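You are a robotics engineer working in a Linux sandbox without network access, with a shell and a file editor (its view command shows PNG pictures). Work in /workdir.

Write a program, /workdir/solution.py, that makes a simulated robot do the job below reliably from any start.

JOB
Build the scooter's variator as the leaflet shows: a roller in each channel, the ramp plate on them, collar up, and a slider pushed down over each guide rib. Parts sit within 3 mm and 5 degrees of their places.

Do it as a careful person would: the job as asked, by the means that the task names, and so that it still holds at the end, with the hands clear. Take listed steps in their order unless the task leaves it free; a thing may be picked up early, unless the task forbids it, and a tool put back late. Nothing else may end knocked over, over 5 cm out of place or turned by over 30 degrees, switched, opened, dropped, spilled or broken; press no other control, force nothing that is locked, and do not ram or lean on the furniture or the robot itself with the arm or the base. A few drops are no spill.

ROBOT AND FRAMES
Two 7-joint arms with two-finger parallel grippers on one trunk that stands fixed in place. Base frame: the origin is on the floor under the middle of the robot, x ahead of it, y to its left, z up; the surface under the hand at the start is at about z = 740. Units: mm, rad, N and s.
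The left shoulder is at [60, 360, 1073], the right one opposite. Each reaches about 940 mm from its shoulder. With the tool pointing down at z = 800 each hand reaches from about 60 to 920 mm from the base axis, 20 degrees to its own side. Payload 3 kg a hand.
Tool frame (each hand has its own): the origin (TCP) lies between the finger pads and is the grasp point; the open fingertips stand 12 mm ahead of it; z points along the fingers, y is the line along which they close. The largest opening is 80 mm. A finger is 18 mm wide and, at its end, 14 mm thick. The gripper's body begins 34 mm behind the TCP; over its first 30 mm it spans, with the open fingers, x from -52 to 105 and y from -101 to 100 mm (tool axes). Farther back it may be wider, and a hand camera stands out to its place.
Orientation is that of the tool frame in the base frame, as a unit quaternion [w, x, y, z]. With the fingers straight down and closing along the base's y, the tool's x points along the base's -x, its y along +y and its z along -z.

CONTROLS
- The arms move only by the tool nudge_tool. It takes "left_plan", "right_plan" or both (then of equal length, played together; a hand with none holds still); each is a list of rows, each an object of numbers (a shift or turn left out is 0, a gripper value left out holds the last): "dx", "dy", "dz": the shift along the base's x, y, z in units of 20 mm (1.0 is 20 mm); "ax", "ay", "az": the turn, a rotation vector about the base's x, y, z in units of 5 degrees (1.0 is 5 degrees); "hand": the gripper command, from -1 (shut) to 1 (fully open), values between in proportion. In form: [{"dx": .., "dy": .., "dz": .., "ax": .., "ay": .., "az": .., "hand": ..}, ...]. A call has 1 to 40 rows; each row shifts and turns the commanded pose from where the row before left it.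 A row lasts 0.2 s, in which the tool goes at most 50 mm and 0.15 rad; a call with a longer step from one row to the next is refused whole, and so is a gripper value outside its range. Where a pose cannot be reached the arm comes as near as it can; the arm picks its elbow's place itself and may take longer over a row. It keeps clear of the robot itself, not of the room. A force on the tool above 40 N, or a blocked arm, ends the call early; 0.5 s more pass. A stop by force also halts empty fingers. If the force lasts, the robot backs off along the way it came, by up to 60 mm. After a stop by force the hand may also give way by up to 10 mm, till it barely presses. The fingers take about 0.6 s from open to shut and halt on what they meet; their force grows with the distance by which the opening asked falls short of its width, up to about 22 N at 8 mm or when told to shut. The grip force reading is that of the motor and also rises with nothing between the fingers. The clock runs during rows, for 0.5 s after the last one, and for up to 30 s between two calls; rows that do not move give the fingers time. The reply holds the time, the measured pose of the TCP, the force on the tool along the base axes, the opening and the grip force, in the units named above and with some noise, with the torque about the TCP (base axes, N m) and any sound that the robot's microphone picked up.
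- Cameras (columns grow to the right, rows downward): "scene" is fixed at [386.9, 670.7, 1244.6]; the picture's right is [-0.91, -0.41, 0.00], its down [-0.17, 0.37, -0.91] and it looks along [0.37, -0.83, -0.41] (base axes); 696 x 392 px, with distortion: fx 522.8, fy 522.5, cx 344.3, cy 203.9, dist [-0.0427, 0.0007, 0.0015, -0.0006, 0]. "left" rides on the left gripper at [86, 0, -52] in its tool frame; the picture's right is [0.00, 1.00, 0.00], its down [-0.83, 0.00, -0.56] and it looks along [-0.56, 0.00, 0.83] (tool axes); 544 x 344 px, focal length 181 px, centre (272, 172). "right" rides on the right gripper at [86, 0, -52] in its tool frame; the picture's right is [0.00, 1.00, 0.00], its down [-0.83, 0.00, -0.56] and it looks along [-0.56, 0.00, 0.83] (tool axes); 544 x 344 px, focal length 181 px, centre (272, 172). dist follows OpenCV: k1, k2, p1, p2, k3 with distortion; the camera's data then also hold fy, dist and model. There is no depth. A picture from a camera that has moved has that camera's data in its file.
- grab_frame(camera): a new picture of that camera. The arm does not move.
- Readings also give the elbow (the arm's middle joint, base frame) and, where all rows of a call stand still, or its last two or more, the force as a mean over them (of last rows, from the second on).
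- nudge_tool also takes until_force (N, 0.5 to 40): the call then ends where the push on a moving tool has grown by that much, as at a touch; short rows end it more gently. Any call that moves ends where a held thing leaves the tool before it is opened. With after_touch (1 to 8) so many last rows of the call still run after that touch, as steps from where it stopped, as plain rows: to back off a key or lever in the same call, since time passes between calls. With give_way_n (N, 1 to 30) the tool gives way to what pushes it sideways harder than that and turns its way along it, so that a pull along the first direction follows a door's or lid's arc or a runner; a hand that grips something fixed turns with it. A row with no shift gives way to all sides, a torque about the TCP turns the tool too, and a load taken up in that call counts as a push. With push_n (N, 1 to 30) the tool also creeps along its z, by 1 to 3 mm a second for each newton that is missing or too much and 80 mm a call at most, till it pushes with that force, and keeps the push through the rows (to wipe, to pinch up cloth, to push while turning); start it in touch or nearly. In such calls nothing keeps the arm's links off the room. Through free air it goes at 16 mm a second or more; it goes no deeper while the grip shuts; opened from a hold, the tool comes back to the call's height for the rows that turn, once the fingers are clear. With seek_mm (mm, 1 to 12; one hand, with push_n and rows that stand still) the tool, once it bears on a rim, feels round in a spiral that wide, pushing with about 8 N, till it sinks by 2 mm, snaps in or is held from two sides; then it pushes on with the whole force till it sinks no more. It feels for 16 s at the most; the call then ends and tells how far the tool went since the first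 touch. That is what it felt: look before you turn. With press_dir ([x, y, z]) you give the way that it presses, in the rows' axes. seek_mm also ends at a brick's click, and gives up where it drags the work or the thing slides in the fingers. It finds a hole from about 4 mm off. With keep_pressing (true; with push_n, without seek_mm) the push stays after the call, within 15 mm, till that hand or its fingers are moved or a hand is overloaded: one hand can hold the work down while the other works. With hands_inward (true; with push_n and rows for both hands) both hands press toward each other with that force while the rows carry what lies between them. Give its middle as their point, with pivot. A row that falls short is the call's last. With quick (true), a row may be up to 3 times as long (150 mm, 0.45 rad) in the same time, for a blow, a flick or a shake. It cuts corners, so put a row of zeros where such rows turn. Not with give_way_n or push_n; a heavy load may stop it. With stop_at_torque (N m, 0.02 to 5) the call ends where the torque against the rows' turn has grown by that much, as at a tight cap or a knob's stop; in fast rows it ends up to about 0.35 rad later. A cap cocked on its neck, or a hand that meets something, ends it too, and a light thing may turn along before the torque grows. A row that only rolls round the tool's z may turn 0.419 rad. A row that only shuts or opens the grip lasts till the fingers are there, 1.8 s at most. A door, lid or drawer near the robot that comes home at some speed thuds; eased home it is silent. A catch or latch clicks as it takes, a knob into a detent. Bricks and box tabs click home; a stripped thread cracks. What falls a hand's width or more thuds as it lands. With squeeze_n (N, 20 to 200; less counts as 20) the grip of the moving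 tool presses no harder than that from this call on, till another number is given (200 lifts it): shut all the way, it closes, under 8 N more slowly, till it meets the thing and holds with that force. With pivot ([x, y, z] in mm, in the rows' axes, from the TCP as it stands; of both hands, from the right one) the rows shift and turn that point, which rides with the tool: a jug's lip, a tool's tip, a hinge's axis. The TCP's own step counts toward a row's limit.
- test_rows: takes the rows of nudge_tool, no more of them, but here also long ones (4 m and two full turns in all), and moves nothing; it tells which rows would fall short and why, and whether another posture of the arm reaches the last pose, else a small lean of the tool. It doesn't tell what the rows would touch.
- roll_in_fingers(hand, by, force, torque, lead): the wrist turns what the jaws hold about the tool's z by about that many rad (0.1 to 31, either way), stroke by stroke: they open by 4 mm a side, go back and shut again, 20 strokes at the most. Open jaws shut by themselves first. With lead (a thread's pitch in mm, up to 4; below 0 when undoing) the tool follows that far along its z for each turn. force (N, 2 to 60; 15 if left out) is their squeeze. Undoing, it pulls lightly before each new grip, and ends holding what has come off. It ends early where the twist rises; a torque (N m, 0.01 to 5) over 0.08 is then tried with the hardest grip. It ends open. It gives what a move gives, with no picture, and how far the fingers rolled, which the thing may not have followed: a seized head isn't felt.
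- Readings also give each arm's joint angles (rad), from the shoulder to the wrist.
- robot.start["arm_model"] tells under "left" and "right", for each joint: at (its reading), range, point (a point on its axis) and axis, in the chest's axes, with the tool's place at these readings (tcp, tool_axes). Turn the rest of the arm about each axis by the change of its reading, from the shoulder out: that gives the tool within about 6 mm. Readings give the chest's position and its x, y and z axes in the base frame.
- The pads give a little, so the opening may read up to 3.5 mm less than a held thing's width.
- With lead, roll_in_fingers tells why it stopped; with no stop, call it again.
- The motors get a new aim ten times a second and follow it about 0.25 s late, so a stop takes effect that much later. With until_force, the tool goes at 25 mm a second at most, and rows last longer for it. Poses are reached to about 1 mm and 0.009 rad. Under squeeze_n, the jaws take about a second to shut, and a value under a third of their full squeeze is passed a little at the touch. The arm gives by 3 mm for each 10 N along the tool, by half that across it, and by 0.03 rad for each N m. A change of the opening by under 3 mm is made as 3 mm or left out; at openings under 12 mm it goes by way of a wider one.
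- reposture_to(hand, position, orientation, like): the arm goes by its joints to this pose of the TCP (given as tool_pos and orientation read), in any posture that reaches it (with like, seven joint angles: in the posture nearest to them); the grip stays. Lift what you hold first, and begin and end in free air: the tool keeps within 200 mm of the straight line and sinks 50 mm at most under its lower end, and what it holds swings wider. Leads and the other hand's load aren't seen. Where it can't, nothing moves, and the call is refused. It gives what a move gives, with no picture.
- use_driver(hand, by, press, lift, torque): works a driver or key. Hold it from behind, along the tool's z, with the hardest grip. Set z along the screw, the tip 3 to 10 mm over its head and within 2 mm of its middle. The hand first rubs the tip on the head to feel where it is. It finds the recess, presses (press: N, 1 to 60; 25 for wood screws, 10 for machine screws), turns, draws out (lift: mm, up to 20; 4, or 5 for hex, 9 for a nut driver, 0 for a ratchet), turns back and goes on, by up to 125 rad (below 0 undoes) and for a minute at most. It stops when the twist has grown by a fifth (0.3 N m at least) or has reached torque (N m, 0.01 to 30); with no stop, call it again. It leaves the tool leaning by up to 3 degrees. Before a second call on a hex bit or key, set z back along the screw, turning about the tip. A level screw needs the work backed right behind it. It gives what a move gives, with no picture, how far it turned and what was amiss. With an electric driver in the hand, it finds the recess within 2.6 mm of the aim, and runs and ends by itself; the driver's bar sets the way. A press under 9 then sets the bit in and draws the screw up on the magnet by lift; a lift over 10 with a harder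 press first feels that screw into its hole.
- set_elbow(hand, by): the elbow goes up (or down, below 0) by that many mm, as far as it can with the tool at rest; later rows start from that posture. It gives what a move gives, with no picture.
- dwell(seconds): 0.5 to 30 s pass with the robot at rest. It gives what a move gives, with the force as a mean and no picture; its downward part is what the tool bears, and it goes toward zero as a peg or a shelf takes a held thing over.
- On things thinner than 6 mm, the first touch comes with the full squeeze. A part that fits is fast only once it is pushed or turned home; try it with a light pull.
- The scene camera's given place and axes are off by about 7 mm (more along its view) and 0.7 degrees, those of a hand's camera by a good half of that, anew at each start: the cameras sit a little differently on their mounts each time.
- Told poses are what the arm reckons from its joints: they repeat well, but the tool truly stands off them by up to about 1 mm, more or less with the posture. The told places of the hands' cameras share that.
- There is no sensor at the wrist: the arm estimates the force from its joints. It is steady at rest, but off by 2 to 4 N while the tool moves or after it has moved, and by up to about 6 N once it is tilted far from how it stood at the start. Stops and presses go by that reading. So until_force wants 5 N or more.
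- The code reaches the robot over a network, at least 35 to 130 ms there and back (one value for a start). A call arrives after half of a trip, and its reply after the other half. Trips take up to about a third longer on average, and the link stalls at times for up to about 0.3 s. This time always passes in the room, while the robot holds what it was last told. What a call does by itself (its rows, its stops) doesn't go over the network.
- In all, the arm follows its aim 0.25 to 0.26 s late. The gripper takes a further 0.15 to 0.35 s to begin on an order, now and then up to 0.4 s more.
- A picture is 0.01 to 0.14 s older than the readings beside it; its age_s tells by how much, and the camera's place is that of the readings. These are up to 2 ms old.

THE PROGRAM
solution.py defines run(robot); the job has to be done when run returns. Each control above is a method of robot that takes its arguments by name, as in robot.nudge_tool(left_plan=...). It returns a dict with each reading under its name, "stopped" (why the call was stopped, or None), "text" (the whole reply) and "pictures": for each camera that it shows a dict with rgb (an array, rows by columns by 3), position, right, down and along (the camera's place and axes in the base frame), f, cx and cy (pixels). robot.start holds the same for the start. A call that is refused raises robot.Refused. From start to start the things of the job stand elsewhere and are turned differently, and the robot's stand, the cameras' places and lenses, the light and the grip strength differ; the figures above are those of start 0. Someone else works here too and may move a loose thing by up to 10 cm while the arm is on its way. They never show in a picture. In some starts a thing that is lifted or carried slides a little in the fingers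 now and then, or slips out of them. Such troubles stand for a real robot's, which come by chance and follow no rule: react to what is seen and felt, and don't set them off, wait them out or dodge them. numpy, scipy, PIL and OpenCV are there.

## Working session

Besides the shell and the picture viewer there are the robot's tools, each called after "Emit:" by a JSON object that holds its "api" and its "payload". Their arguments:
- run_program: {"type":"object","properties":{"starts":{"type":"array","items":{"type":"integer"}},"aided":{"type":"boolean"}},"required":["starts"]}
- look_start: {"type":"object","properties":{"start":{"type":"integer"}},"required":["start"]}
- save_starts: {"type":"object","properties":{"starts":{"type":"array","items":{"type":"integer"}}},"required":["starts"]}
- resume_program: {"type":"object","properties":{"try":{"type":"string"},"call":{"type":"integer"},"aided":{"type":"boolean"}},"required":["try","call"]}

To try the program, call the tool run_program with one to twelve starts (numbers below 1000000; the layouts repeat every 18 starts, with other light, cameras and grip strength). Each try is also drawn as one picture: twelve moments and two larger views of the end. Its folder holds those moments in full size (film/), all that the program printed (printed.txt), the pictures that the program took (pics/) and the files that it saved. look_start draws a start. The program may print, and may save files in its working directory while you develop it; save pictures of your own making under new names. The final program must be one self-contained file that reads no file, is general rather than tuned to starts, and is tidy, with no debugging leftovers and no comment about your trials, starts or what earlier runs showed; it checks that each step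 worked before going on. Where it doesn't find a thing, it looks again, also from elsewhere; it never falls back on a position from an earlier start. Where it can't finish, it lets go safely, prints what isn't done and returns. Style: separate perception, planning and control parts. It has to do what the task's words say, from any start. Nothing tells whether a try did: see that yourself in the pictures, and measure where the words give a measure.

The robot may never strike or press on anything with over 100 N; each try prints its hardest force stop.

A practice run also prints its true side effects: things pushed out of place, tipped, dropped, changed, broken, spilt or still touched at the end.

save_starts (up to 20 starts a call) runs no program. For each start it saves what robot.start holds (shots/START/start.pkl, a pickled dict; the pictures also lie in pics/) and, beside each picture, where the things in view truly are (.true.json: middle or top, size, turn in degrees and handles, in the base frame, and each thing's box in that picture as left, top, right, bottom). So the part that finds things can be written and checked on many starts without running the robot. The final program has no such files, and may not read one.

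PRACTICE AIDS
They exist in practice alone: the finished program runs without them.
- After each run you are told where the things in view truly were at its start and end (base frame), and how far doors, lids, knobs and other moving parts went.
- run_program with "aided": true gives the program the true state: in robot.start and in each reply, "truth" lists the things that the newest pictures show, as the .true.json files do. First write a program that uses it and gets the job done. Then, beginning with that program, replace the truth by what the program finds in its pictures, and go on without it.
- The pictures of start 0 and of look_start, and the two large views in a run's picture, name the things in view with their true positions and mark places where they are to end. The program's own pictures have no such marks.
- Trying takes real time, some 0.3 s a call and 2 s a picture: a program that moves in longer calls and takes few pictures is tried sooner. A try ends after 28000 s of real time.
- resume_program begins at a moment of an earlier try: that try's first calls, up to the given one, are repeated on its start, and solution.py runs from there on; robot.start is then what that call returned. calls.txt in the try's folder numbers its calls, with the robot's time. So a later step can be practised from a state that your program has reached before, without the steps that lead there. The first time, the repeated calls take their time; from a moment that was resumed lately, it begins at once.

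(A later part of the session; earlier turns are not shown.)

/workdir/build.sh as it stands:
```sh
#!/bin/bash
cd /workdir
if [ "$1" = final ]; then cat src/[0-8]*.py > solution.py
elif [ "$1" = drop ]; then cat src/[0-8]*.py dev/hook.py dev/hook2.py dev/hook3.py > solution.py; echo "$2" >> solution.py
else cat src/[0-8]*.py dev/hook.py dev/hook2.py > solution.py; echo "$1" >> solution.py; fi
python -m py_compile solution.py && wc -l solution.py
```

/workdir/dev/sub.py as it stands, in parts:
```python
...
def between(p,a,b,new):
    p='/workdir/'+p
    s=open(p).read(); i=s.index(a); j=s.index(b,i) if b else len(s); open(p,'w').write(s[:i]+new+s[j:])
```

```bash
cd /workdir; cat src/55_routes.py
```

```text
# --------------------------------------------------------------------------------------
# Planning: grasps, and the routes that take a part to its seat
# --------------------------------------------------------------------------------------

def pad_cover(tool, face):
    """The area of a face, given as points of 1 mm2 each, that lies under the pad."""
    x, _, z = apply(inverse(tool), face).T
    return np.sum((np.abs(x) < 8.5) & (z < FINGERTIP - 0.3) & (z > -6) & (np.abs(x) + z < 17.7))


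def face_points(half_width, half_height, round_off=False):
    x, z = np.meshgrid(np.arange(0.5 - half_width, half_width), np.arange(0.5 - half_height, half_height))
    points = np.stack([x, 0 * x, z], -1).reshape(-1, 3)
    return points[np.hypot(x, z).ravel() < half_width] if round_off else points


def grasps_across(width, frame, face, angles, depths, offsets=(0,)):
    """Grasps that close along the y of frame, turned about it; face is what the pads press on, in that frame."""
    for angle, depth, offset in itertools.product(angles, depths, offsets):
        tool = turn("y", angle) @ tool_pose((offset, 0, FINGERTIP - depth), 0)
        cover = pad_cover(tool, face)
        if cover >= min(38, 0.7 * len(face)):
            for end in (0, 180):
                yield frame @ tool @ turn("z", end), width, 150 / cover + abs(offset) / 10


class Grasps:
    """The ways to hold a part: the tool's poses in its frame, the widths, and how poor each hold is."""

    def __init__(self, likenesses, seating, *others):
        self.likenesses = np.array(likenesses)      # the turns that leave the part looking the same
        seating = list(seating)
        self.tools, self.widths, self.costs = map(np.array, zip(*itertools.chain(seating, *others)))
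        self.seating = np.arange(len(self.tools)) < len(seating)


AROUND = np.arange(0, 360, 7.5)
GRASPS = {
    "roller": Grasps([turn("z", end) @ turn("y", angle) for end in (0, 180) for angle in range(0, 360, 5)],
                     grasps_across(ROLLER_LENGTH, np.eye(4), face_points(8.5, 8.5, round_off=True), [0],
                                   (-4, -3, -2, -1, 0, 1), (0, -3.5, 3.5, -5, 5, -6.5, 6.5)),
                     grasps_across(2 * ROLLER_RADIUS, turn("z", 90), face_points(7, 3), AROUND, (1, 3, 6))),
    "plate": Grasps([turn("z", angle) for angle in (0, 120, 240)],
                    (grasp for heading in range(0, 180, 15) for grasp in grasps_across(
                        2 * COLLAR_RADIUS, shift(z=9.5) @ turn("z", heading), face_points(5, 5),
                        np.arange(-24, 25, 6), (1, 3.5)))),
    "slider": Grasps([np.eye(4)],
                     grasps_across(17, shift(z=4.25), face_points(6, 4), AROUND, (0.5, 2, 3.2, 5.5, 8), (0, -4, 4)),
                     grasps_across(12, shift(z=4.25) @ turn("z", 90), face_points(8.5, 4), AROUND, (0.5, 3, 5.5, 8)),
                     grasps_across(17, shift(1.7) @ turn("x", 90), face_points(4, 4), AROUND, (3, 5), (0, -4.5, 4.5)))}

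# Where the fingers may leave a part, in the frame of its seat, and at what cost: a roller falls the last bit.
RELEASES = {"roller": [(shift(1.2, 0, 6), 0), (shift(1.2, 0, 7), 0.6), (shift(1.2, 0, 8.2), 2)],
            "plate": [(np.eye(4), 0)], "slider": [(shift(z=0.5), 0)]}
ROOM_TO_REST = {"roller": 32, "plate": 52, "slider": 32}
LEG_COST, EASY_LEG, LEAST_ROOM = 3.0, 14.0, 0.8
MOST_LEAN, SEATING_LEAN = 53.0, 28.0
# A tight hold is set by roll, lean, tilt, an offset along the pads, the bite, and how far the hand stands aside.
HOLD_LIMITS = np.array([(-90, -50, -27, -7, -2, -31), (450, 50, 27, 7, 12, 31)])


def crowding(tools, width, terrain):
    """How tight it is for the hand at these poses; infinite where it does not fit."""
    room = terrain.room_for_hand(tools, width, width + FINGER_PLAY)
    costs = np.where(room > LEAST_ROOM, np.maximum(0, 2 - room) / 2, np.inf)
    free = np.isfinite(costs)
    costs[free] += terrain.room_for_hand(tools[free], width, width + FINGER_PLAY, 3) < LEAST_ROOM
    return costs


class Access:
    """What each grasp of a part at one pose costs each arm."""

    def __init__(self, kind, pose, terrain, seat=None, extra=0.0):
        grasps = GRASPS[kind]
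        self.pose, self.seat = pose, seat
        tools = (pose @ grasps.likenesses)[:, None] @ grasps.tools
        lean = np.abs(lean_of(tools))
        level = (np.abs(tools[..., 2, 1]) < 0.1) & (lean < MOST_LEAN if seat is None else grasps.seating & (lean < SEATING_LEAN))
        costs = np.full((len(SIDES),) + level.shape, np.inf)
        costs[:, level] = [posture_cost(side, tools[level]) for side in SIDES]
        for width in np.unique(grasps.widths):
            chosen = np.isfinite(costs.min(0)) & (grasps.widths == width)
            costs[:, chosen] += crowding(tools[chosen], width, terrain)
        costs += extra + lean / 30 + (lean / 25) ** 2
        self.costs, self.turns = costs.min(1), grasps.likenesses[costs.argmin(1)]


@dataclass
class Leg:
    """One carry: which arm takes the part how, and where it puts it."""
    part: Part
    side: str
    width: float
    turn: np.ndarray        # the likeness of the part, where it lies, that the grasp refers to
    grasp: np.ndarray       # the tool in the frame of that likeness
    target: np.ndarray      # the pose of that likeness when it is let go
    seat: int               # the number of the seat, or None for a stop on the way
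    cost: float
    aside: float = 0.0      # how far the open hand stands off the part, along the closing line
    way_out: tuple = (0.0, 0.0, 0.0)    # the level move from the picking pose to where the hand can rise

    @property
    def opening(self):
        return min(WIDEST, self.width + FINGER_PLAY + 2 * abs(self.aside))

    @property
    def picking_pose(self):
        return self.part.pose @ self.turn @ self.grasp @ shift(y=self.aside)


def cheapest_leg(part, source, targets, onward=0.0):
    """The best carry to one of the targets, after each of which the onward cost is still to pay."""
    grasps = GRASPS[part.kind]
    totals = np.array([target.costs for target in targets]) + np.reshape(onward, (-1, 1, 1)) + source.costs + grasps.costs
    number, side, grasp = np.unravel_index(totals.argmin(), totals.shape)
    target = targets[number]
    return Leg(part, SIDES[side], grasps.widths[grasp], source.turns[side, grasp], grasps.tools[grasp],
               target.pose @ target.turns[side, grasp], target.seat, totals.min() + LEG_COST)


def free_spots(scene, terrain, room, inset=22):
    """Places this far in from the board's near edge that have this much room around them."""
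    spots = apply(scene.board, box_corners(np.linspace(-240, 240, 13), [inset - BOARD_SIZE[1] / 2], [0]))
    return sorted(spots[terrain.height(spots, room) < scene.board[2, 3] + 1], key=lambda spot: abs(spot[1]))


def stopping_poses(part, scene, terrain):
    """Where a part can be set down to be taken anew, and at what cost: near the board's edge, or on a cradle."""
    spots = free_spots(scene, terrain, ROOM_TO_REST[part.kind])[:4]
    if part.kind == "roller":
        return [(pose, 0) for pose in scene.free_cradles()] + [
            (shift(*spot) @ turn("z", yaw) @ ROLLER_RESTS[0], 3) for spot in spots for yaw in range(0, 180, 30)]
    rests = SLIDER_RESTS[:5] if part.kind == "slider" else [np.eye(4)]
    return [(shift(*spot) @ turn("z", yaw) @ rest, 0) for spot in spots for rest in rests for yaw in range(0, 360, 30)]


def relayed_leg(part, source, seats, scene):
    """The first carry of the best route that sets the part down on the way, up to three times."""
    terrain = scene.terrain(part)
    stops = [Access(part.kind, pose, terrain, None, extra) for pose, extra in stopping_poses(part, scene, terrain)]
    if not stops:
        return None
    table, finish = np.array([stop.costs for stop in stops]), np.min([seat.costs for seat in seats], 0)
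    for _ in range(3):
        onward = (table + finish + GRASPS[part.kind].costs).min((1, 2)) + LEG_COST
        finish = np.minimum(finish, (table + onward[:, None, None]).min(0))
    return cheapest_leg(part, source, stops, onward)


def nips(part, settings):
    """For each setting the tool's pose, centred on the part, the part's width, and how poor that hold is.

    The bite is how far the fingertips pass the points at which the part has about its full width.
    """
    bulk = apply(part.pose, np.vstack(SHAPES[part.kind].corners[:1 if part.kind == "plate" else None]))
    axes = Rotation.from_euler("ZYX", settings[:, :3], degrees=True).as_matrix() * [-1, 1, -1]
    offsets, bites, asides = settings[:, 3:].T
    onsets = (4.5 * np.minimum(s * axes[..., 1], [1, 1, 0]) + axes[..., 2] for s in (-1, 1))
    a, b = (np.einsum("ni,nij->jn", bulk[(onset @ bulk.T).argmin(1)], axes) for onset in onsets)
    across = axes[..., 1] @ bulk.T
    origins = np.c_[(a[0] + b[0]) / 2 + offsets, (across.min(1) + across.max(1)) / 2,
                    np.maximum(a[2], b[2]) - FINGERTIP + bites]
    tools = np.tile(np.eye(4), (len(settings), 1, 1))
    tools[:, :3, :3], tools[:, :3, 3] = axes, np.einsum("nij,nj->ni", axes, origins)
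    widths, middles = np.ptp(across, axis=1), inverse(tools)[:, :3] @ np.append(part.middle, 1)
    escape = np.maximum(0, np.maximum(middles[:, 2] - 10, np.abs(middles[:, 0]) - 5))
    return tools, widths, (8 * np.exp(-bites / 4) + 3 * np.maximum(0, np.abs(a[0] - b[0]) / 2 + np.abs(offsets) - 6)
                           + (0.08 + 0.04 * escape) * np.abs(asides) + (widths + np.abs(middles[:, 0])) / 6
                           + 5 * np.abs(axes[:, 2, 1]) + np.abs(lean_of(tools)) / 40)


def shifted_along_y(tools, lengths):
    shifted = tools.copy()
    shifted[:, :3, 3] += lengths[:, None] * tools[:, :3, 1]
    return shifted


def finger_room(tools, widths, openings, whole, rest, coarseness):
    """How far the fingers could go down from each pose: open, in the whole terrain, and as they shut, in the rest."""
    tip, upper = (points[:len(points) // 2:coarseness] for points in finger_points(0, 0))
    rooms = []
    for hands in (tools, tools @ turn("z", 180)):
        rooms.append(whole.room_under(shifted_along_y(hands, openings / 2), np.vstack([tip, upper]), 0) + 1.2)
        rooms += [rest.room_under(shifted_along_y(hands, gaps / 2), tip[::2], 1) + 2
                  for gaps in (widths, (widths + openings) / 2)]
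    return np.min(rooms, 0)


def spare_reaches(tools):
    """For each arm and pose, the reach that is left; twisting the last joint too far counts against it."""
    return np.array([np.minimum(spare_reach(side, tools), (TWIST_RANGE - np.abs(twist_of(side, tools))) / 4)
                     for side in SIDES])


def way_from_eaves(points, pulley):
    """The level move, away from the pulley, after which none of these points is under its eaves."""
    offsets = points - pulley[:3, 3]
    depth = PULLEY_RADIUS + 2 - np.hypot(*offsets[offsets[:, 2] < EAVES_HEIGHT, :2].T).min(initial=np.inf)
    return max(depth, 0) * unit(offsets.mean(0) * [1, 1, 0])


def way_out(leg, scene, hollow, solid):
    """The shortest level move, across the closing line, that frees hand and part from under the pulley's eaves."""
    if scene.in_pulley(leg.part):
        return np.zeros(3)
    tool, lift = leg.picking_pose, shift(z=3)
    way = unit(np.cross(tool[:3, 1], UP))
    way *= np.copysign(1, way @ (tool - scene.pulley)[:3, 3])
    poses = np.array([shift(*(length * way)) @ tool for length in range(0, 61, 6)])
    hand = np.vstack([HAND_BODY, *finger_points(round(leg.opening), round(leg.opening))])
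    load = load_points(leg.part.kind, inverse(leg.grasp))
    passable = (hollow.room_under(poses, hand, 0) > -0.5) & (hollow.room_under(lift @ poses, load, 0) > 0)
    passable[0] = True
    free = solid.room_under(lift @ poses, np.vstack([hand, load]), 0) > 0
    ends = np.nonzero(free & np.logical_and.accumulate(passable))[0]
    return None if not len(ends) else way * (6 * ends[0] + 4 * (ends[0] > 0))


def evolve(tribes, rate, generations):
    """Differential evolution within each tribe of settings; gives the tribes and their members, the best first."""
    def rated(settings):
        return rate(settings.reshape(-1, settings.shape[-1])).reshape(settings.shape[:2])

    costs, size, rows = rated(tribes), tribes.shape[1], np.arange(len(tribes))[:, None]
    for _ in range(generations):
        leaders = tribes[rows, np.argsort(costs)[:, np.random.randint(size // 4, size=size)]]
        steps = leaders - tribes + tribes[:, np.random.permutation(size)] - tribes[:, np.random.permutation(size)]
        trials = np.clip(tribes + np.random.uniform(0.4, 0.9, (size, 1)) * steps, *HOLD_LIMITS)
        trial_costs = rated(trials)
        tribes, costs = np.where((trial_costs < costs)[..., None], trials, tribes), np.minimum(costs, trial_costs)
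    return tribes[rows, np.argsort(costs)][np.argsort(costs.min(1))]


def tight_holds(part, scene):
    """The best holds, with scant margins, on a part that none of the usual grasps reaches.

    Where only one finger gets near, the hand stands aside and sweeps the part in as it shuts.
    """
    whole, rest = (HollowTerrain(scene.things(without), scene.ground, scene.pulley) for without in (None, part))
    solid = scene.terrain(part)

    def weigh(settings, coarseness):
        centred, widths, costs = nips(part, settings)
        asides = np.copysign(np.minimum(np.abs(settings[:, 5]), (WIDEST - FINGER_PLAY - widths) / 2), settings[:, 5])
        tools, openings = shifted_along_y(centred, asides), widths + FINGER_PLAY + 2 * np.abs(asides)
        spares = spare_reaches(tools)
        margins = np.min([spares.max(0), solid.room_under(tools, HAND_BODY[::coarseness], 1),
                          finger_room(tools, widths, openings, whole, rest, coarseness)], 0)
        costs += np.maximum(0, 4 - margins) / 2 + 4 * np.maximum(0, 1.5 - margins) + np.abs(asides) * scene.in_pulley(part)
        return costs, margins, spares.argmax(0), widths, centred, asides

    tribes = np.random.uniform(*HOLD_LIMITS, (96, 32, 6))
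    tribes[..., 0] = np.linspace(0, 360, len(tribes))[:, None] + np.random.uniform(-15, 15, tribes.shape[:2])
    tribes[::2, :, 5] = 0
    for count, coarseness in ((96, 5), (64, 3), (40, 2), (24, 1), (16, 1)):
        tribes[:count, 4:] += np.random.normal(0, coarseness * np.array([2, 1.2, 1, 0.7, 0.7, 1]), tribes[:count, 4:].shape)
        tribes[:count] = evolve(np.clip(tribes[:count], *HOLD_LIMITS), lambda settings: weigh(settings, coarseness)[0], 15)
    for cost, margin, side, width, tool, aside in zip(*weigh(np.vstack(tribes[:, :8:4]), 1)):
        leg = Leg(part, SIDES[side], width, np.eye(4), inverse(part.pose) @ tool, None, None, cost, aside)
        leg.way_out = way_out(leg, scene, rest, solid) if margin > 0.8 else None
        if leg.way_out is not None and spare_reach(leg.side, shift(*leg.way_out) @ leg.picking_pose) > 0.8:
            yield leg


def first_fetching_leg(parts, scene):
    """A carry that takes one of these parts out of a tight spot and sets it down in the open."""
    for part in parts:
        terrain = scene.terrain(part)
        depth = part.pose[2, 3] - apply(part.pose, np.vstack(SHAPES[part.kind].corners))[:, 2].min()
        places = [place for inset in (75, 50, 22) for place in free_spots(scene, terrain, ROOM_TO_REST[part.kind], inset)]
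        for leg in sorted(tight_holds(part, scene), key=lambda leg: leg.cost + np.random.uniform(0, 0.5)):
            for place in places:
                target = moved_to(part.pose, place + depth * UP)
                tools = (target @ leg.grasp)[None]
                room = terrain.room_for_hand(tools, leg.width, leg.width + FINGER_PLAY, 2, least=-3)[0]
                if np.isfinite(posture_cost(leg.side, tools)) and room > -3:
                    leg.target = shift(z=max(0, -room)) @ target
                    return leg
    raise Setback(f"there is no way to take hold of the {parts[0].kind}")


def seat_accesses(kind, number, scene, terrain):
    return [Access(kind, scene.pulley @ SEATS[kind][number] @ release, terrain, number, extra)
            for release, extra in RELEASES[kind]]


def cost_if_last(leg, source, scene):
    """What that carry would cost with all the other seats filled."""
    kind = leg.part.kind
    others = [(SHAPES[kind], scene.pulley @ seat) for number, seat in enumerate(SEATS[kind]) if number != leg.seat]
    return cheapest_leg(leg.part, source, seat_accesses(kind, leg.seat, scene, Terrain(others, scene.terrain()))).cost


def plan_leg(kind, scene):
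    """The next carry. Parts and seats are paired off, and the pair that can least wait goes first."""
    fallen = sorted(filter(scene.in_pulley, scene.loose), key=lambda part: -part.middle[2])
    if fallen:
        return first_fetching_leg(fallen, scene)
    parts, terrain = scene.parts(kind), scene.terrain()
    sources = [Access(kind, part.pose, scene.terrain(part)) for part in parts]
    seats = [seat_accesses(kind, number, scene, terrain) for number in scene.free_seats(kind)]
    direct = [[cheapest_leg(part, source, seat) for seat in seats] for part, source in zip(parts, sources)]
    pairs = zip(*linear_sum_assignment([[min(leg.cost, 2 * EASY_LEG) for leg in legs] for legs in direct]))
    easy = [(direct[i][j], sources[i]) for i, j in pairs if direct[i][j].cost < EASY_LEG]
    if easy:
        return max(easy, key=lambda pair: (cost_if_last(*pair, scene), pair[0].cost))[0]
    for part, source, own in zip(parts, sources, direct):
        best = min(filter(None, own + [relayed_leg(part, source, sum(seats, []), scene)]), key=lambda leg: leg.cost)
        if np.isfinite(best.cost):
            return best
    return first_fetching_leg(parts, scene)
```

```bash
cd /workdir; cat src/70_control.py src/80_job.py
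```

```text
# --------------------------------------------------------------------------------------
# Control
# --------------------------------------------------------------------------------------

ROW_KEYS, MOST_ROWS, ROW_TURN = ("dx", "dy", "dz", "ax", "ay", "az"), 40, 0.14
EMPTY_STEP, LOADED_STEP, LEAST_GAP = 35.0, 20.0, 4.0
EASY_POSTURE = [0.0, -0.5, 0.0, 2.6, 0.0, 1.05, 0.0]


@dataclass
class Load:
    kind: str
    held: np.ndarray        # its pose in the tool frame
    home: np.ndarray        # a pose in which it can be set down


class Arm:
    """One arm with its gripper and its camera."""

    def __init__(self, robot, side):
        self.robot, self.side, self.readings = robot, side, robot.start
        self.aim, self.mount, self.load = self.pose, NOMINAL_MOUNT, None

    @property
    def pose(self):
        w, x, y, z = self.readings[f"{self.side}_orientation"]
        pose = shift(*self.readings[f"{self.side}_tool_pos"])
        pose[:3, :3] = Rotation.from_quat([x, y, z, w]).as_matrix()
        return pose

    @property
    def gap(self):
        return self.readings[f"{self.side}_finger_gap"]

    @property
    def winding(self):
        """How far the upper arm has rolled from its easy posture, in rad; this can grow from move to move."""
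        return abs(self.readings[f"{self.side}_joint angles"][2])

    def unwind(self):
        with contextlib.suppress(self.robot.Refused):
            self.readings = self.robot.reposture_to(hand=self.side, position=self.readings[f"{self.side}_tool_pos"],
                                                    orientation=self.readings[f"{self.side}_orientation"],
                                                    like=EASY_POSTURE)
        self.aim = self.pose

    def rows_through(self, poses, step):
        """Rows that lead through these poses and halt at the last, which becomes the aim."""
        rows = []
        for pose in poses:
            slide, spin = pose[:3, 3] - self.aim[:3, 3], rotation_between(self.aim, pose)
            count = int(max(np.linalg.norm(slide) / step, np.linalg.norm(spin) / ROW_TURN)) + 1
            rows += [dict(zip(ROW_KEYS, np.r_[slide / 20, np.degrees(spin) / 5] / count)) for _ in range(count)]
            self.aim = pose
        return rows + [{}]

    def play(self, rows, **options):
        """Plays the rows, and tells why they were stopped if they were."""
        for first in range(0, len(rows), MOST_ROWS):
            try:
                self.readings = self.robot.nudge_tool(**{f"{self.side}_plan": rows[first:first + MOST_ROWS]}, **options)
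            except self.robot.Refused as refusal:
                self.aim = self.pose
                raise Setback(f"the {self.side} arm refused: {refusal}") from None
            stopped = self.readings["stopped"]
            if self.load and (self.gap < LEAST_GAP or "left the tool" in str(stopped)):
                self.aim, lost, self.load = self.pose, self.load, None
                raise Setback(f"the {lost.kind} slipped out of the fingers")
            if stopped:
                self.aim = self.pose
                return stopped
        return None

    def move(self, *poses, step=6.0, **options):
        return self.play(self.rows_through(poses, step), **options)

    def follow(self, path, goal, gap=None, tolerance=3.0):
        """Goes up to the path, sets the opening, goes along the path, and comes down gently to the goal."""
        self.aim = self.pose
        rows = self.rows_through(path[:1], 20.0)
        if gap is not None and abs(gap - self.gap) > 2:
            rows += [{"hand": float(gap / 40 - 1)}, {}]
        stopped = self.play(rows + self.rows_through(path[1:], LOADED_STEP if self.load else EMPTY_STEP))
        for _ in range(2):
            if not stopped and not self.is_at(goal, 2.0):
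                self.aim = self.pose
                stopped = self.move(goal, until_force=10)
        self.aim = self.pose
        if stopped or not self.is_at(goal, tolerance):
            raise Setback(f"the {self.side} arm did not get there ({stopped or 'out of reach'})")

    def is_at(self, goal, tolerance):
        return (np.linalg.norm((self.pose - goal)[:3, 3]) < tolerance
                and np.linalg.norm(rotation_between(self.pose, goal)) < tolerance / 100)

    def rise(self, height, step=6.0, **options):
        return self.move(shift(z=height) @ self.aim, step=step, **options)

    def settle_at(self, goal, tolerance):
        """Comes to the goal, and hunts about it till it is that exact along the closing line."""
        bias = np.zeros(3)
        for wander in (0, 0, 0.6, -0.6, 0.3, -0.9, 0.9, -0.3):
            stopped = self.move(shift(*(bias + wander * unit(goal[:3, 0] * [1, 1, 0]))) @ goal, until_force=8)
            if stopped or not self.is_at(goal, 4.0):
                raise Setback(f"the {self.side} hand was held up ({stopped or 'out of reach'})")
            miss = (goal - self.pose)[:3, 3]
            if abs(miss @ goal[:3, 1]) <= tolerance and np.linalg.norm(miss) < 1.3:
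                break
            bias = np.clip(bias + 0.6 * miss, -2, 2)
        self.aim = shift(*-miss) @ goal

    def shut(self):
        self.play([{"hand": -1.0}, {}, {}])

    def release(self):
        """Opens the fingers by just enough to free what they hold."""
        self.load = None
        self.play([{"hand": min((self.gap + FINGER_PLAY + 0.5) / 40 - 1, 1.0)}, {}, {}])

    def look(self):
        self.readings = self.robot.dwell(seconds=0.5)
        picture = self.robot.grab_frame(camera=self.side)["pictures"][self.side]
        axes = np.eye(4)
        axes[:3, :3] = Rotation.from_matrix(np.transpose([picture[k] for k in ("right", "down", "along")])).as_matrix()
        return View(picture, moved_to(axes @ inverse(NOMINAL_MOUNT), self.pose[:3, 3]), self.gap, self.mount,
                    self.side)


# --------------------------------------------------------------------------------------
# The job
# --------------------------------------------------------------------------------------

PARKED = {"left": tool_pose((440, 300, 1060), 0), "right": tool_pose((440, -300, 1060), 0)}
UNSEEN_BENCH = [block(box_corners((500, 1300), (-800, 800), (700, 850)))]
SURVEY_SHIFTS = ((0, 0), (-25, 70), (15, -70))
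HOVER, ROUGHLY = 25.0, 20.0
LEAST_EYE_HEIGHT = 45.0     # over the rim: from lower down, the camera sees too little of the pulley
MOST_SETBACKS, MOST_IN_A_ROW, MOST_CARRIES = 30, 8, 70
PRESS_DEPTH, WIGGLE_RADII = 4.5, (0, 1.2, 1.2, 2.2, 1.2, 1.2, 0)


class Job:
    def __init__(self, robot):
        self.arms = {side: Arm(robot, side) for side in SIDES}
        self.scene, self.surveys, self.carries = None, 0, 0

    # Getting about

    def terrain(self):
        return self.scene.terrain() if self.scene else Terrain(UNSEEN_BENCH)

    def park(self, arm):
        goal = PARKED[arm.side]
        if apart(arm.aim[:3, 3], goal[:3, 3]) > ROUGHLY:
            arm.follow(plan_path(arm.side, arm.aim, goal, self.terrain(), [arm.gap]), goal, tolerance=ROUGHLY)
        if arm.winding > 0.5:
            arm.unwind()

    def travel(self, arm, goal, gap=None, **options):
        """Takes one hand to the goal, with the other out of the way."""
        for other in self.arms.values():
            if other is not arm or (arm.winding > 1.2 and not arm.load):
                self.park(other)
        load = load_points(arm.load.kind, arm.load.held) if arm.load else None
        path = plan_path(arm.side, arm.aim, goal, self.terrain(), [arm.gap, gap or arm.gap], load)
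        arm.follow(path, goal, gap, **options)

    def look_from(self, side, tool):
        self.travel(self.arms[side], tool, WIDEST, tolerance=ROUGHLY)
        return self.arms[side].look()

    def busy_side(self):
        return max(SIDES, key=lambda side: self.arms[side].aim[0, 3])

    # Taking stock

    def survey(self, board):
        """Views of the whole board from in front and from behind, taken from other places each time."""
        dx, dy = SURVEY_SHIFTS[self.surveys % len(SURVEY_SHIFTS)]
        self.surveys += 1
        stations = [(board[0, 3] + x + dx, board[1, 3] + y + dy, roll, lean)
                    for x, roll, lean, ys in ((-110, 0, -20, (-190, 0, 190)), (86, 180, -25, (190, 0, -190))) for y in ys]
        return [self.look_from(side, camera_pose((x, y, board[2, 3] + 196), roll, lean))
                for side in sorted(SIDES, key=lambda side: side != self.busy_side())
                for x, y, roll, lean in stations if (y >= 0) == (side == "left")]

    def explore(self):
        """Finds the work place, and how the cameras sit on the hands."""
        dx, dy = SURVEY_SHIFTS[self.surveys % len(SURVEY_SHIFTS)]
        views = [self.look_from(side, camera_pose((600 + dx, y + dy, 1060), 0, -15)) for side, y in zip(SIDES, (150, -150))]
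        try:
            views += self.survey(find_board(views))
        except Setback:
            self.surveys += 1
            raise
        for arm in self.arms.values():
            own = [view for view in views if view.side == arm.side]
            arm.mount, support = calibrate_mount(own)
            if support < LEAST_SUPPORT:
                raise Setback(f"the {arm.side} camera does not show the fingers")
            for view in own:
                view.mount = arm.mount
        self.scene = Scene(views)
        return views

    def inspect(self):
        """Looks into the pulley from above, from both sides of its post, and checks the seats."""
        scene, side, views = self.scene, self.busy_side(), []
        for offset in (-28, 28) if side == "right" else (28, -28):
            eye = scene.pulley[:3, 3] + (0, offset, RIM_TOP + 105)
            views.append(self.look_from(side, plan_top_view(side, self.arms[side].aim, eye, scene.terrain(), WIDEST)))
        scene.check_seats(views)
        return views

    def close_views(self, part, sides):
        """Two views of a part from close by, with whichever of these hands is best placed."""
        side, tools = plan_looks(part.middle, self.scene.terrain(), self.scene.things(part),
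                                 {side: self.arms[side].aim for side in sides}, WIDEST)
        return [self.look_from(side, tool) for tool in tools]

    def examine(self):
        """Looks closely at the parts that are known only roughly; those that are not there are forgotten."""
        scene = self.scene
        while rough := [part for part in scene.loose if not part.seen_by]:
            part = min(rough, key=lambda part: apart(part.pose[:3, 3], self.arms[self.busy_side()].aim[:3, 3]))
            views = self.close_views(part, SIDES)
            if not (views and scene.refine(part, views)) or scene.proves_seated(part, views):
                scene.forget(part)
            for other in rough:
                if views and other is not part and scene.shown_closely(other, views):
                    scene.refine(other, views)

    def take_stock(self):
        """Finds all the parts; if some are missing, it looks again from elsewhere."""
        for _ in SURVEY_SHIFTS:
            from_above = self.inspect() if self.scene else None
            views = self.survey(self.scene.board) if self.scene else self.explore()
            self.scene.find_loose(views)
            self.examine()
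            for kind in filter(self.scene.missing, LOOKS):
                from_above = from_above or self.inspect()
                self.scene.find_fallen(kind, from_above)
            if not any(map(self.scene.missing, SEATS)):
                return

    # Handling

    def pick(self, arm, leg):
        """Comes down beside or over the part, takes it, and lifts it.

        The two arms disagree by a millimetre or two, so a hand goes only by what its own camera has seen.
        """
        part, way_out = leg.part, shift(*leg.way_out)
        seen_by, part.seen_by = part.seen_by, None
        if seen_by != arm.side:
            self.scene.confirm(part, self.close_views(part, [arm.side]))
        self.travel(arm, shift(z=HOVER) @ way_out @ leg.picking_pose, leg.opening)
        if not self.scene.confirm(part, [arm.look()]):
            self.scene.forget(part)
            raise Setback(f"the {part.kind} is no longer where it was")
        arm.settle_at(shift(z=14) @ way_out @ leg.picking_pose, 0.5)
        if arm.rise(-14, step=3, until_force=8):
            raise Setback(f"the hand touched something on its way down to the {part.kind}")
        entry = arm.aim
        try:
            if any(leg.way_out) and arm.move(inverse(way_out) @ entry, step=3, until_force=8):
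                raise Setback(f"the hand touched something on its way in to the {part.kind}")
            self.grip(arm, leg)
        finally:
            if any(leg.way_out):
                arm.move(shift(z=2) @ entry, step=3)
        self.lift(arm, 15)

    def lift(self, arm, height):
        """Lifts the load; if it is stuck, or takes the pulley along, it is lowered again and let go."""
        kind = arm.load.kind
        slide = way_from_eaves(apply(arm.pose, load_points(kind, arm.load.held)), self.scene.pulley)
        if slide.any():
            arm.move(shift(*slide + 2 * UP) @ arm.aim, step=3, until_force=10)
        start = arm.pose
        over_pulley = self.scene.in_pulley(Part(kind, start @ arm.load.held))
        if arm.rise(height, step=3, until_force=7) or (over_pulley and not self.sight_pulley(arm)):
            arm.move(start, step=2, until_force=12)
            arm.release()
            raise Setback(f"the {kind} is stuck")

    def sight_pulley(self, arm):
        """Looks past the load at the pulley, and tells whether it shows as it should."""
        view = arm.look()
        return self.scene.refit_pulley([view], not self.scene.free_seats("plate"),
                                       [(SHAPES[arm.load.kind], view.tool @ arm.load.held)])

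    def grip(self, arm, leg):
        part = leg.part
        arm.shut()
        if arm.gap < LEAST_GAP or (leg.seat is not None and abs(arm.gap - leg.width) > 2.5):
            arm.release()
            raise Setback(f"the fingers did not get hold of the {part.kind}")
        held = inverse(leg.grasp)
        held[[0, 2], 3] = (inverse(arm.pose) @ part.pose)[[0, 2], 3]
        arm.load = Load(part.kind, held, leg.target if leg.seat is None else part.pose @ leg.turn)
        self.scene.loose.remove(part)

    def aim_at_seat(self, arm, leg, height):
        """Brings the part over its seat and looks; gives the tool's pose for any offset of the part from there."""
        scene, kind, held = self.scene, arm.load.kind, arm.load.held
        seat = SEATS[kind][leg.seat]
        tool = inverse(scene.pulley @ seat) @ leg.target @ inverse(held)
        height = max(height, RIM_TOP + LEAST_EYE_HEIGHT - (seat @ tool @ arm.mount)[2, 3])
        self.travel(arm, shift(z=height) @ scene.pulley @ seat @ tool)
        if not self.sight_pulley(arm):
            raise Setback("the pulley does not show as it should")
        return lambda outward=0.0, up=0.0: scene.pulley @ seat @ shift(outward, 0, up) @ tool

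    def seat_roller(self, arm, leg):
        over = self.aim_at_seat(arm, leg, 14)
        arm.settle_at(over(up=5), 0.25)
        if arm.rise(-5, step=1, until_force=8):
            raise Setback("the roller did not enter its channel")

    def seat_plate(self, arm, leg):
        over = self.aim_at_seat(arm, leg, 45)
        arm.settle_at(over(up=18), 0.4)
        if not arm.rise(-14, step=2, until_force=8):
            arm.rise(-8, step=0.7, until_force=6)
        if not self.work_down(arm, over(), 2.5):
            raise Setback("the plate did not go down onto the rollers")

    def seat_slider(self, arm, leg):
        """The slider comes down a little inside of the rib, moves out onto it, and is pushed home."""
        over = self.aim_at_seat(arm, leg, 35)
        arm.settle_at(over(-2.5, 22), 0.4)
        if arm.rise(-11, step=1.5, until_force=8):
            raise Setback("the slider did not go over its rib")
        arm.move(shift(*(over(2.4) - over())[:3, 3]) @ arm.aim, step=1)
        arm.rise(-15, step=1, until_force=12)
        if not self.work_down(arm, over(), 1.0):
            raise Setback("the slider did not go down its rib")

    def work_down(self, arm, home, tolerance):
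        """Presses the part down; where it catches short of home, the hand circles a little. Tells if it got there."""
        def at_height(z):
            return moved_to(arm.aim, [*arm.aim[:2, 3], z])

        for radius in WIGGLE_RADII:
            before = arm.pose[2, 3]
            pressing = at_height(before - PRESS_DEPTH)
            circle = ring_points(radius, 0, 9, 0, 359) if radius and before > home[2, 3] + tolerance else []
            arm.move(pressing, *(shift(*offset) @ pressing for offset in circle), pressing, step=1)
            if is_home := before - PRESS_DEPTH / 2 < arm.pose[2, 3] < home[2, 3] + tolerance:
                break
        arm.move(at_height(arm.pose[2, 3]))
        return is_home

    def set_down(self, arm):
        """Puts the load on its resting place and lets go."""
        load = arm.load
        goal = shift(z=0.3) @ load.home @ inverse(load.held)
        self.travel(arm, shift(z=15) @ goal)
        arm.settle_at(shift(z=8) @ goal, 0.5)
        arm.rise(-8, step=1, until_force=6)
        self.scene.loose.append(Part(load.kind, load.home))
        arm.release()
        arm.rise(30)

    def carry(self, leg):
        arm, kind = self.arms[leg.side], leg.part.kind
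        self.pick(arm, leg)
        if leg.seat is None:
            self.set_down(arm)
            return
        {"roller": self.seat_roller, "plate": self.seat_plate, "slider": self.seat_slider}[kind](arm, leg)
        arm.release()
        arm.rise(30)
        if not self.scene.check_seat(kind, leg.seat, [arm.look()]):
            self.inspect()
            if (kind, leg.seat) not in self.scene.seated:
                raise Setback(f"the {kind} does not sit in its place")

    def withdraw(self, arm):
        """Frees a hand after a setback: what it holds goes back, or else down onto whatever is under it."""
        with contextlib.suppress(Setback):
            if arm.load:
                arm.rise(3, step=1)
                self.lift(arm, 22)
                self.set_down(arm)
        if arm.load:
            arm.load = None
            arm.move(moved_to(arm.pose, np.append(arm.pose[:2, 3], BENCH_HEIGHT)), step=4, until_force=6)
            arm.release()
        if arm.aim[2, 3] < BENCH_HEIGHT + 110:
            arm.rise(25, step=3)

    # The whole

    def assemble(self):
        """Carries part after part, in the leaflet's order, and looks over each stage before the next."""
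        self.take_stock()
        scene = self.scene
        while kind := next(iter(self.undone()), None):
            self.carries += 1
            if self.carries > MOST_CARRIES or not scene.parts(kind):
                raise Setback(f"no {kind} is to be had")
            leg = plan_leg(kind, scene)
            self.carry(leg)
            self.examine()
            if leg.seat is None and scene.missing(kind):
                self.take_stock()
            elif scene.in_pulley(leg.part) or not scene.free_seats(kind):
                self.inspect()

    def undone(self):
        """For each kind of part, how many are not in their places."""
        counts = {kind: len(self.scene.free_seats(kind) if self.scene else SEATS[kind]) for kind in SEATS}
        return {kind: count for kind, count in counts.items() if count}

    def work(self):
        """Builds, and begins anew from what it sees after each setback, as long as that leads somewhere."""
        left = []
        while len(left) < MOST_SETBACKS and (len(left) < MOST_IN_A_ROW or left[-1] < left[-MOST_IN_A_ROW]):
            try:
                return self.assemble()
            except Setback as setback:
                print(f"Setback: {setback}.")
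                left.append(sum(self.undone().values()))
            for arm in self.arms.values():
                with contextlib.suppress(Setback):
                    self.withdraw(arm)


def run(robot):
    job = Job(robot)
    job.work()
    for arm in job.arms.values():
        with contextlib.suppress(Setback):
            job.park(arm)
    undone = ", ".join(f"{count} of {len(SEATS[kind])} {kind}(s)" for kind, count in job.undone().items())
    print(f"Not done; these are not in their places: {undone}." if undone else "The variator is built.")
```

```bash
cd /workdir; ./build.sh final; awk 'length>124{print FILENAME": "FNR": "length}' solution.py; python - <<'E'
import ast,re,collections
src=open('solution.py').read()
t=ast.parse(src)
names=collections.Counter()
for n in ast.walk(t):
    if isinstance(n,ast.Name) and isinstance(n.ctx,ast.Load): names[n.id]+=1
    if isinstance(n,ast.Attribute) and isinstance(n.ctx,ast.Load): names[n.attr]+=1
for n in ast.walk(t):
    if isinstance(n,(ast.FunctionDef,ast.ClassDef)) and not names[n.name] and not n.name.startswith('__'): print('unused def',n.name)
    if isinstance(n,ast.Name) and isinstance(n.ctx,ast.Store) and not names[n.id] and n.id!='_': print('unused var',n.id,n.lineno)
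    if isinstance(n,ast.Attribute) and isinstance(n.ctx,ast.Store) and not names[n.attr]: print('unused attr',n.attr,n.lineno)
# unused args
for n in ast.walk(t):
    if isinstance(n,ast.FunctionDef):
        used={m.id for m in ast.walk(n) if isinstance(m,ast.Name)}
        for a in n.args.args:
            if a.arg not in used and a.arg!='self': print('unused arg',n.name,a.arg)
print(re.findall(r'open\(|pickle|truth|imwrite|debug|TODO',src))
E
grep -n "print(" solution.py
```

```text
2059 solution.py
solution.py: 788: 125
solution.py: 863: 125
solution.py: 933: 126
solution.py: 1386: 129
unused def run
unused def on_level
unused var score 514
unused var score 521
unused arg edges eye
[]
2045:                print(f"Setback: {setback}.")
2059:    print(f"Not done; these are not in their places: {undone}." if undone else "The variator is built.")
```

```bash
cd /workdir; grep -n "on_level" src/* dev/hook*.py; sed -n '788p;863p;933p;1386p' solution.py; awk 'length>120' solution.py | wc -l; cat dev/sub.py; cat dev/chk.py
```

```text
src/20_vision.py:39:    def on_level(self, pixels, z):
        tried = np.random.normal(best[np.random.randint(len(best), size=3000)], spread * np.array([20, 20, 25, 0.5, 0.5, 0]))
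        return self.assembly() + self.stands + [(SHAPES[part.kind], part.pose) for part in self.loose if part not in without]
                         fit.support > LEAST_SUPPORT and self.presence(kind, fit.pose, views, self.things()) > LEAST_PRESENCE)
        level = (np.abs(tools[..., 2, 1]) < 0.1) & (lean < MOST_LEAN if seat is None else grasps.seating & (lean < SEATING_LEAN))
19
def sub(p,a,b,cnt=1):
    p='/workdir/'+p
    s=open(p).read(); assert a in s,(p,a); open(p,'w').write(s.replace(a,b,cnt))
def between(p,a,b,new):
    p='/workdir/'+p
    s=open(p).read(); i=s.index(a); j=s.index(b,i) if b else len(s); open(p,'w').write(s[:i]+new+s[j:])
from lib import *
for d in sorted(sum((glob.glob(f'/workdir/runs/{a}*') for a in sys.argv[1:]),[])):
    r=os.path.basename(d)[1:3]+'_'+d.split('start')[1]; best=None; yaws=[]
    for n in ids(r):
        T=pickle.load(open(f'{d}/view_{n:03d}.pkl','rb'))['truth']
        p=[t for t in T if t['name']=='variator pulley']; R=[t for t in T if 'roller' in t['name']]
        if p: yaws.append(p[0]['yaw']); P=p[0]
        if len(R)==6 and p: best=(n,R,P)
    n,R,P=best; out=[]
    for t in R:
        o=np.array(t['centre'])-P['centre']; a=np.degrees(np.arctan2(o[1],o[0])); ch=P['yaw']+60*round((a-P['yaw'])/60)
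        out.append((round(float(np.hypot(*o[:2])),1),int(t['centre'][2]),round(float(wrapped(t['yaw']-ch,180))),t['tilt']))
    print(r,n,'/',ids(r)[-1],'pulley yaw',sorted(set(yaws)),out)
```

```bash
cd /workdir; python - <<'E'
import sys; sys.path.insert(0,'dev')
from sub import *
between('src/20_vision.py','    def on_level','    def inside','')
E
awk 'length>120{print FILENAME":"FNR": "$0}' src/*.py
```

```text
src/20_vision.py:180:     fits = [fit_shape(shape, shift(*offsets[scores[i].argmax()]) @ guesses[i], views, freedom, (3, 2, 1.5, 1.5), blockers)
src/40_scene.py:123:         tried = np.random.normal(best[np.random.randint(len(best), size=3000)], spread * np.array([20, 20, 25, 0.5, 0.5, 0]))
src/40_scene.py:186:         return apart(part.middle, self.pulley[:3, 3]) < RIM_OUTSIDE and part.middle[2] > self.pulley[2, 3] + CHANNEL_FLOOR
src/40_scene.py:198:         return self.assembly() + self.stands + [(SHAPES[part.kind], part.pose) for part in self.loose if part not in without]
src/40_scene.py:227:         beside = self.open_places * (np.linalg.norm(overview.places - self.pulley[:2, 3], axis=-1) > PEDESTAL_RADIUS + 3)
src/40_scene.py:268:                          fit.support > LEAST_SUPPORT and self.presence(kind, fit.pose, views, self.things()) > LEAST_PRESENCE)
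src/40_scene.py:275:         return all(np.linalg.norm(view.eye - part.pose[:3, 3]) < 135 and not view.hidden(around, self.things(part)).any()
src/40_scene.py:394:             if self.colour_share(is_brass, apply(self.pulley @ seat, ROLLER_MARKS), views, [(PULLEY, self.pulley)]) < 0.2:
src/50_planning.py:152:                                                      if pose[2, 3] < self.foot[2] + EAVES_HEIGHT and shape is not PULLEY],
src/50_planning.py:171:         pose = tool_pose(flange, heading_to(side, flange) + TWIST_MIDDLE[side] + twist, lean, tilt) @ shift(z=FLANGE_BACK)
src/50_planning.py:231:             total += 4 * np.any([shape.blocks(apply(back, around), apply(back, eye)) for shape, back in screens], 0).mean()
src/55_routes.py:81:         level = (np.abs(tools[..., 2, 1]) < 0.1) & (lean < MOST_LEAN if seat is None else grasps.seating & (lean < SEATING_LEAN))
src/55_routes.py:117:     totals = np.array([target.costs for target in targets]) + np.reshape(onward, (-1, 1, 1)) + source.costs + grasps.costs
src/55_routes.py:252:         costs += np.maximum(0, 4 - margins) / 2 + 4 * np.maximum(0, 1.5 - margins) + np.abs(asides) * scene.in_pulley(part)
src/55_routes.py:259:         tribes[:count, 4:] += np.random.normal(0, coarseness * np.array([2, 1.2, 1, 0.7, 0.7, 1]), tribes[:count, 4:].shape)
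src/55_routes.py:260:         tribes[:count] = evolve(np.clip(tribes[:count], *HOLD_LIMITS), lambda settings: weigh(settings, coarseness)[0], 15)
src/55_routes.py:273:         places = [place for inset in (75, 50, 22) for place in free_spots(scene, terrain, ROOM_TO_REST[part.kind], inset)]
src/80_job.py:56:                     for x, roll, lean, ys in ((-110, 0, -20, (-190, 0, 190)), (86, 180, -25, (190, 0, -190))) for y in ys]
src/80_job.py:64:         views = [self.look_from(side, camera_pose((600 + dx, y + dy, 1060), 0, -15)) for side, y in zip(SIDES, (150, -150))]
```

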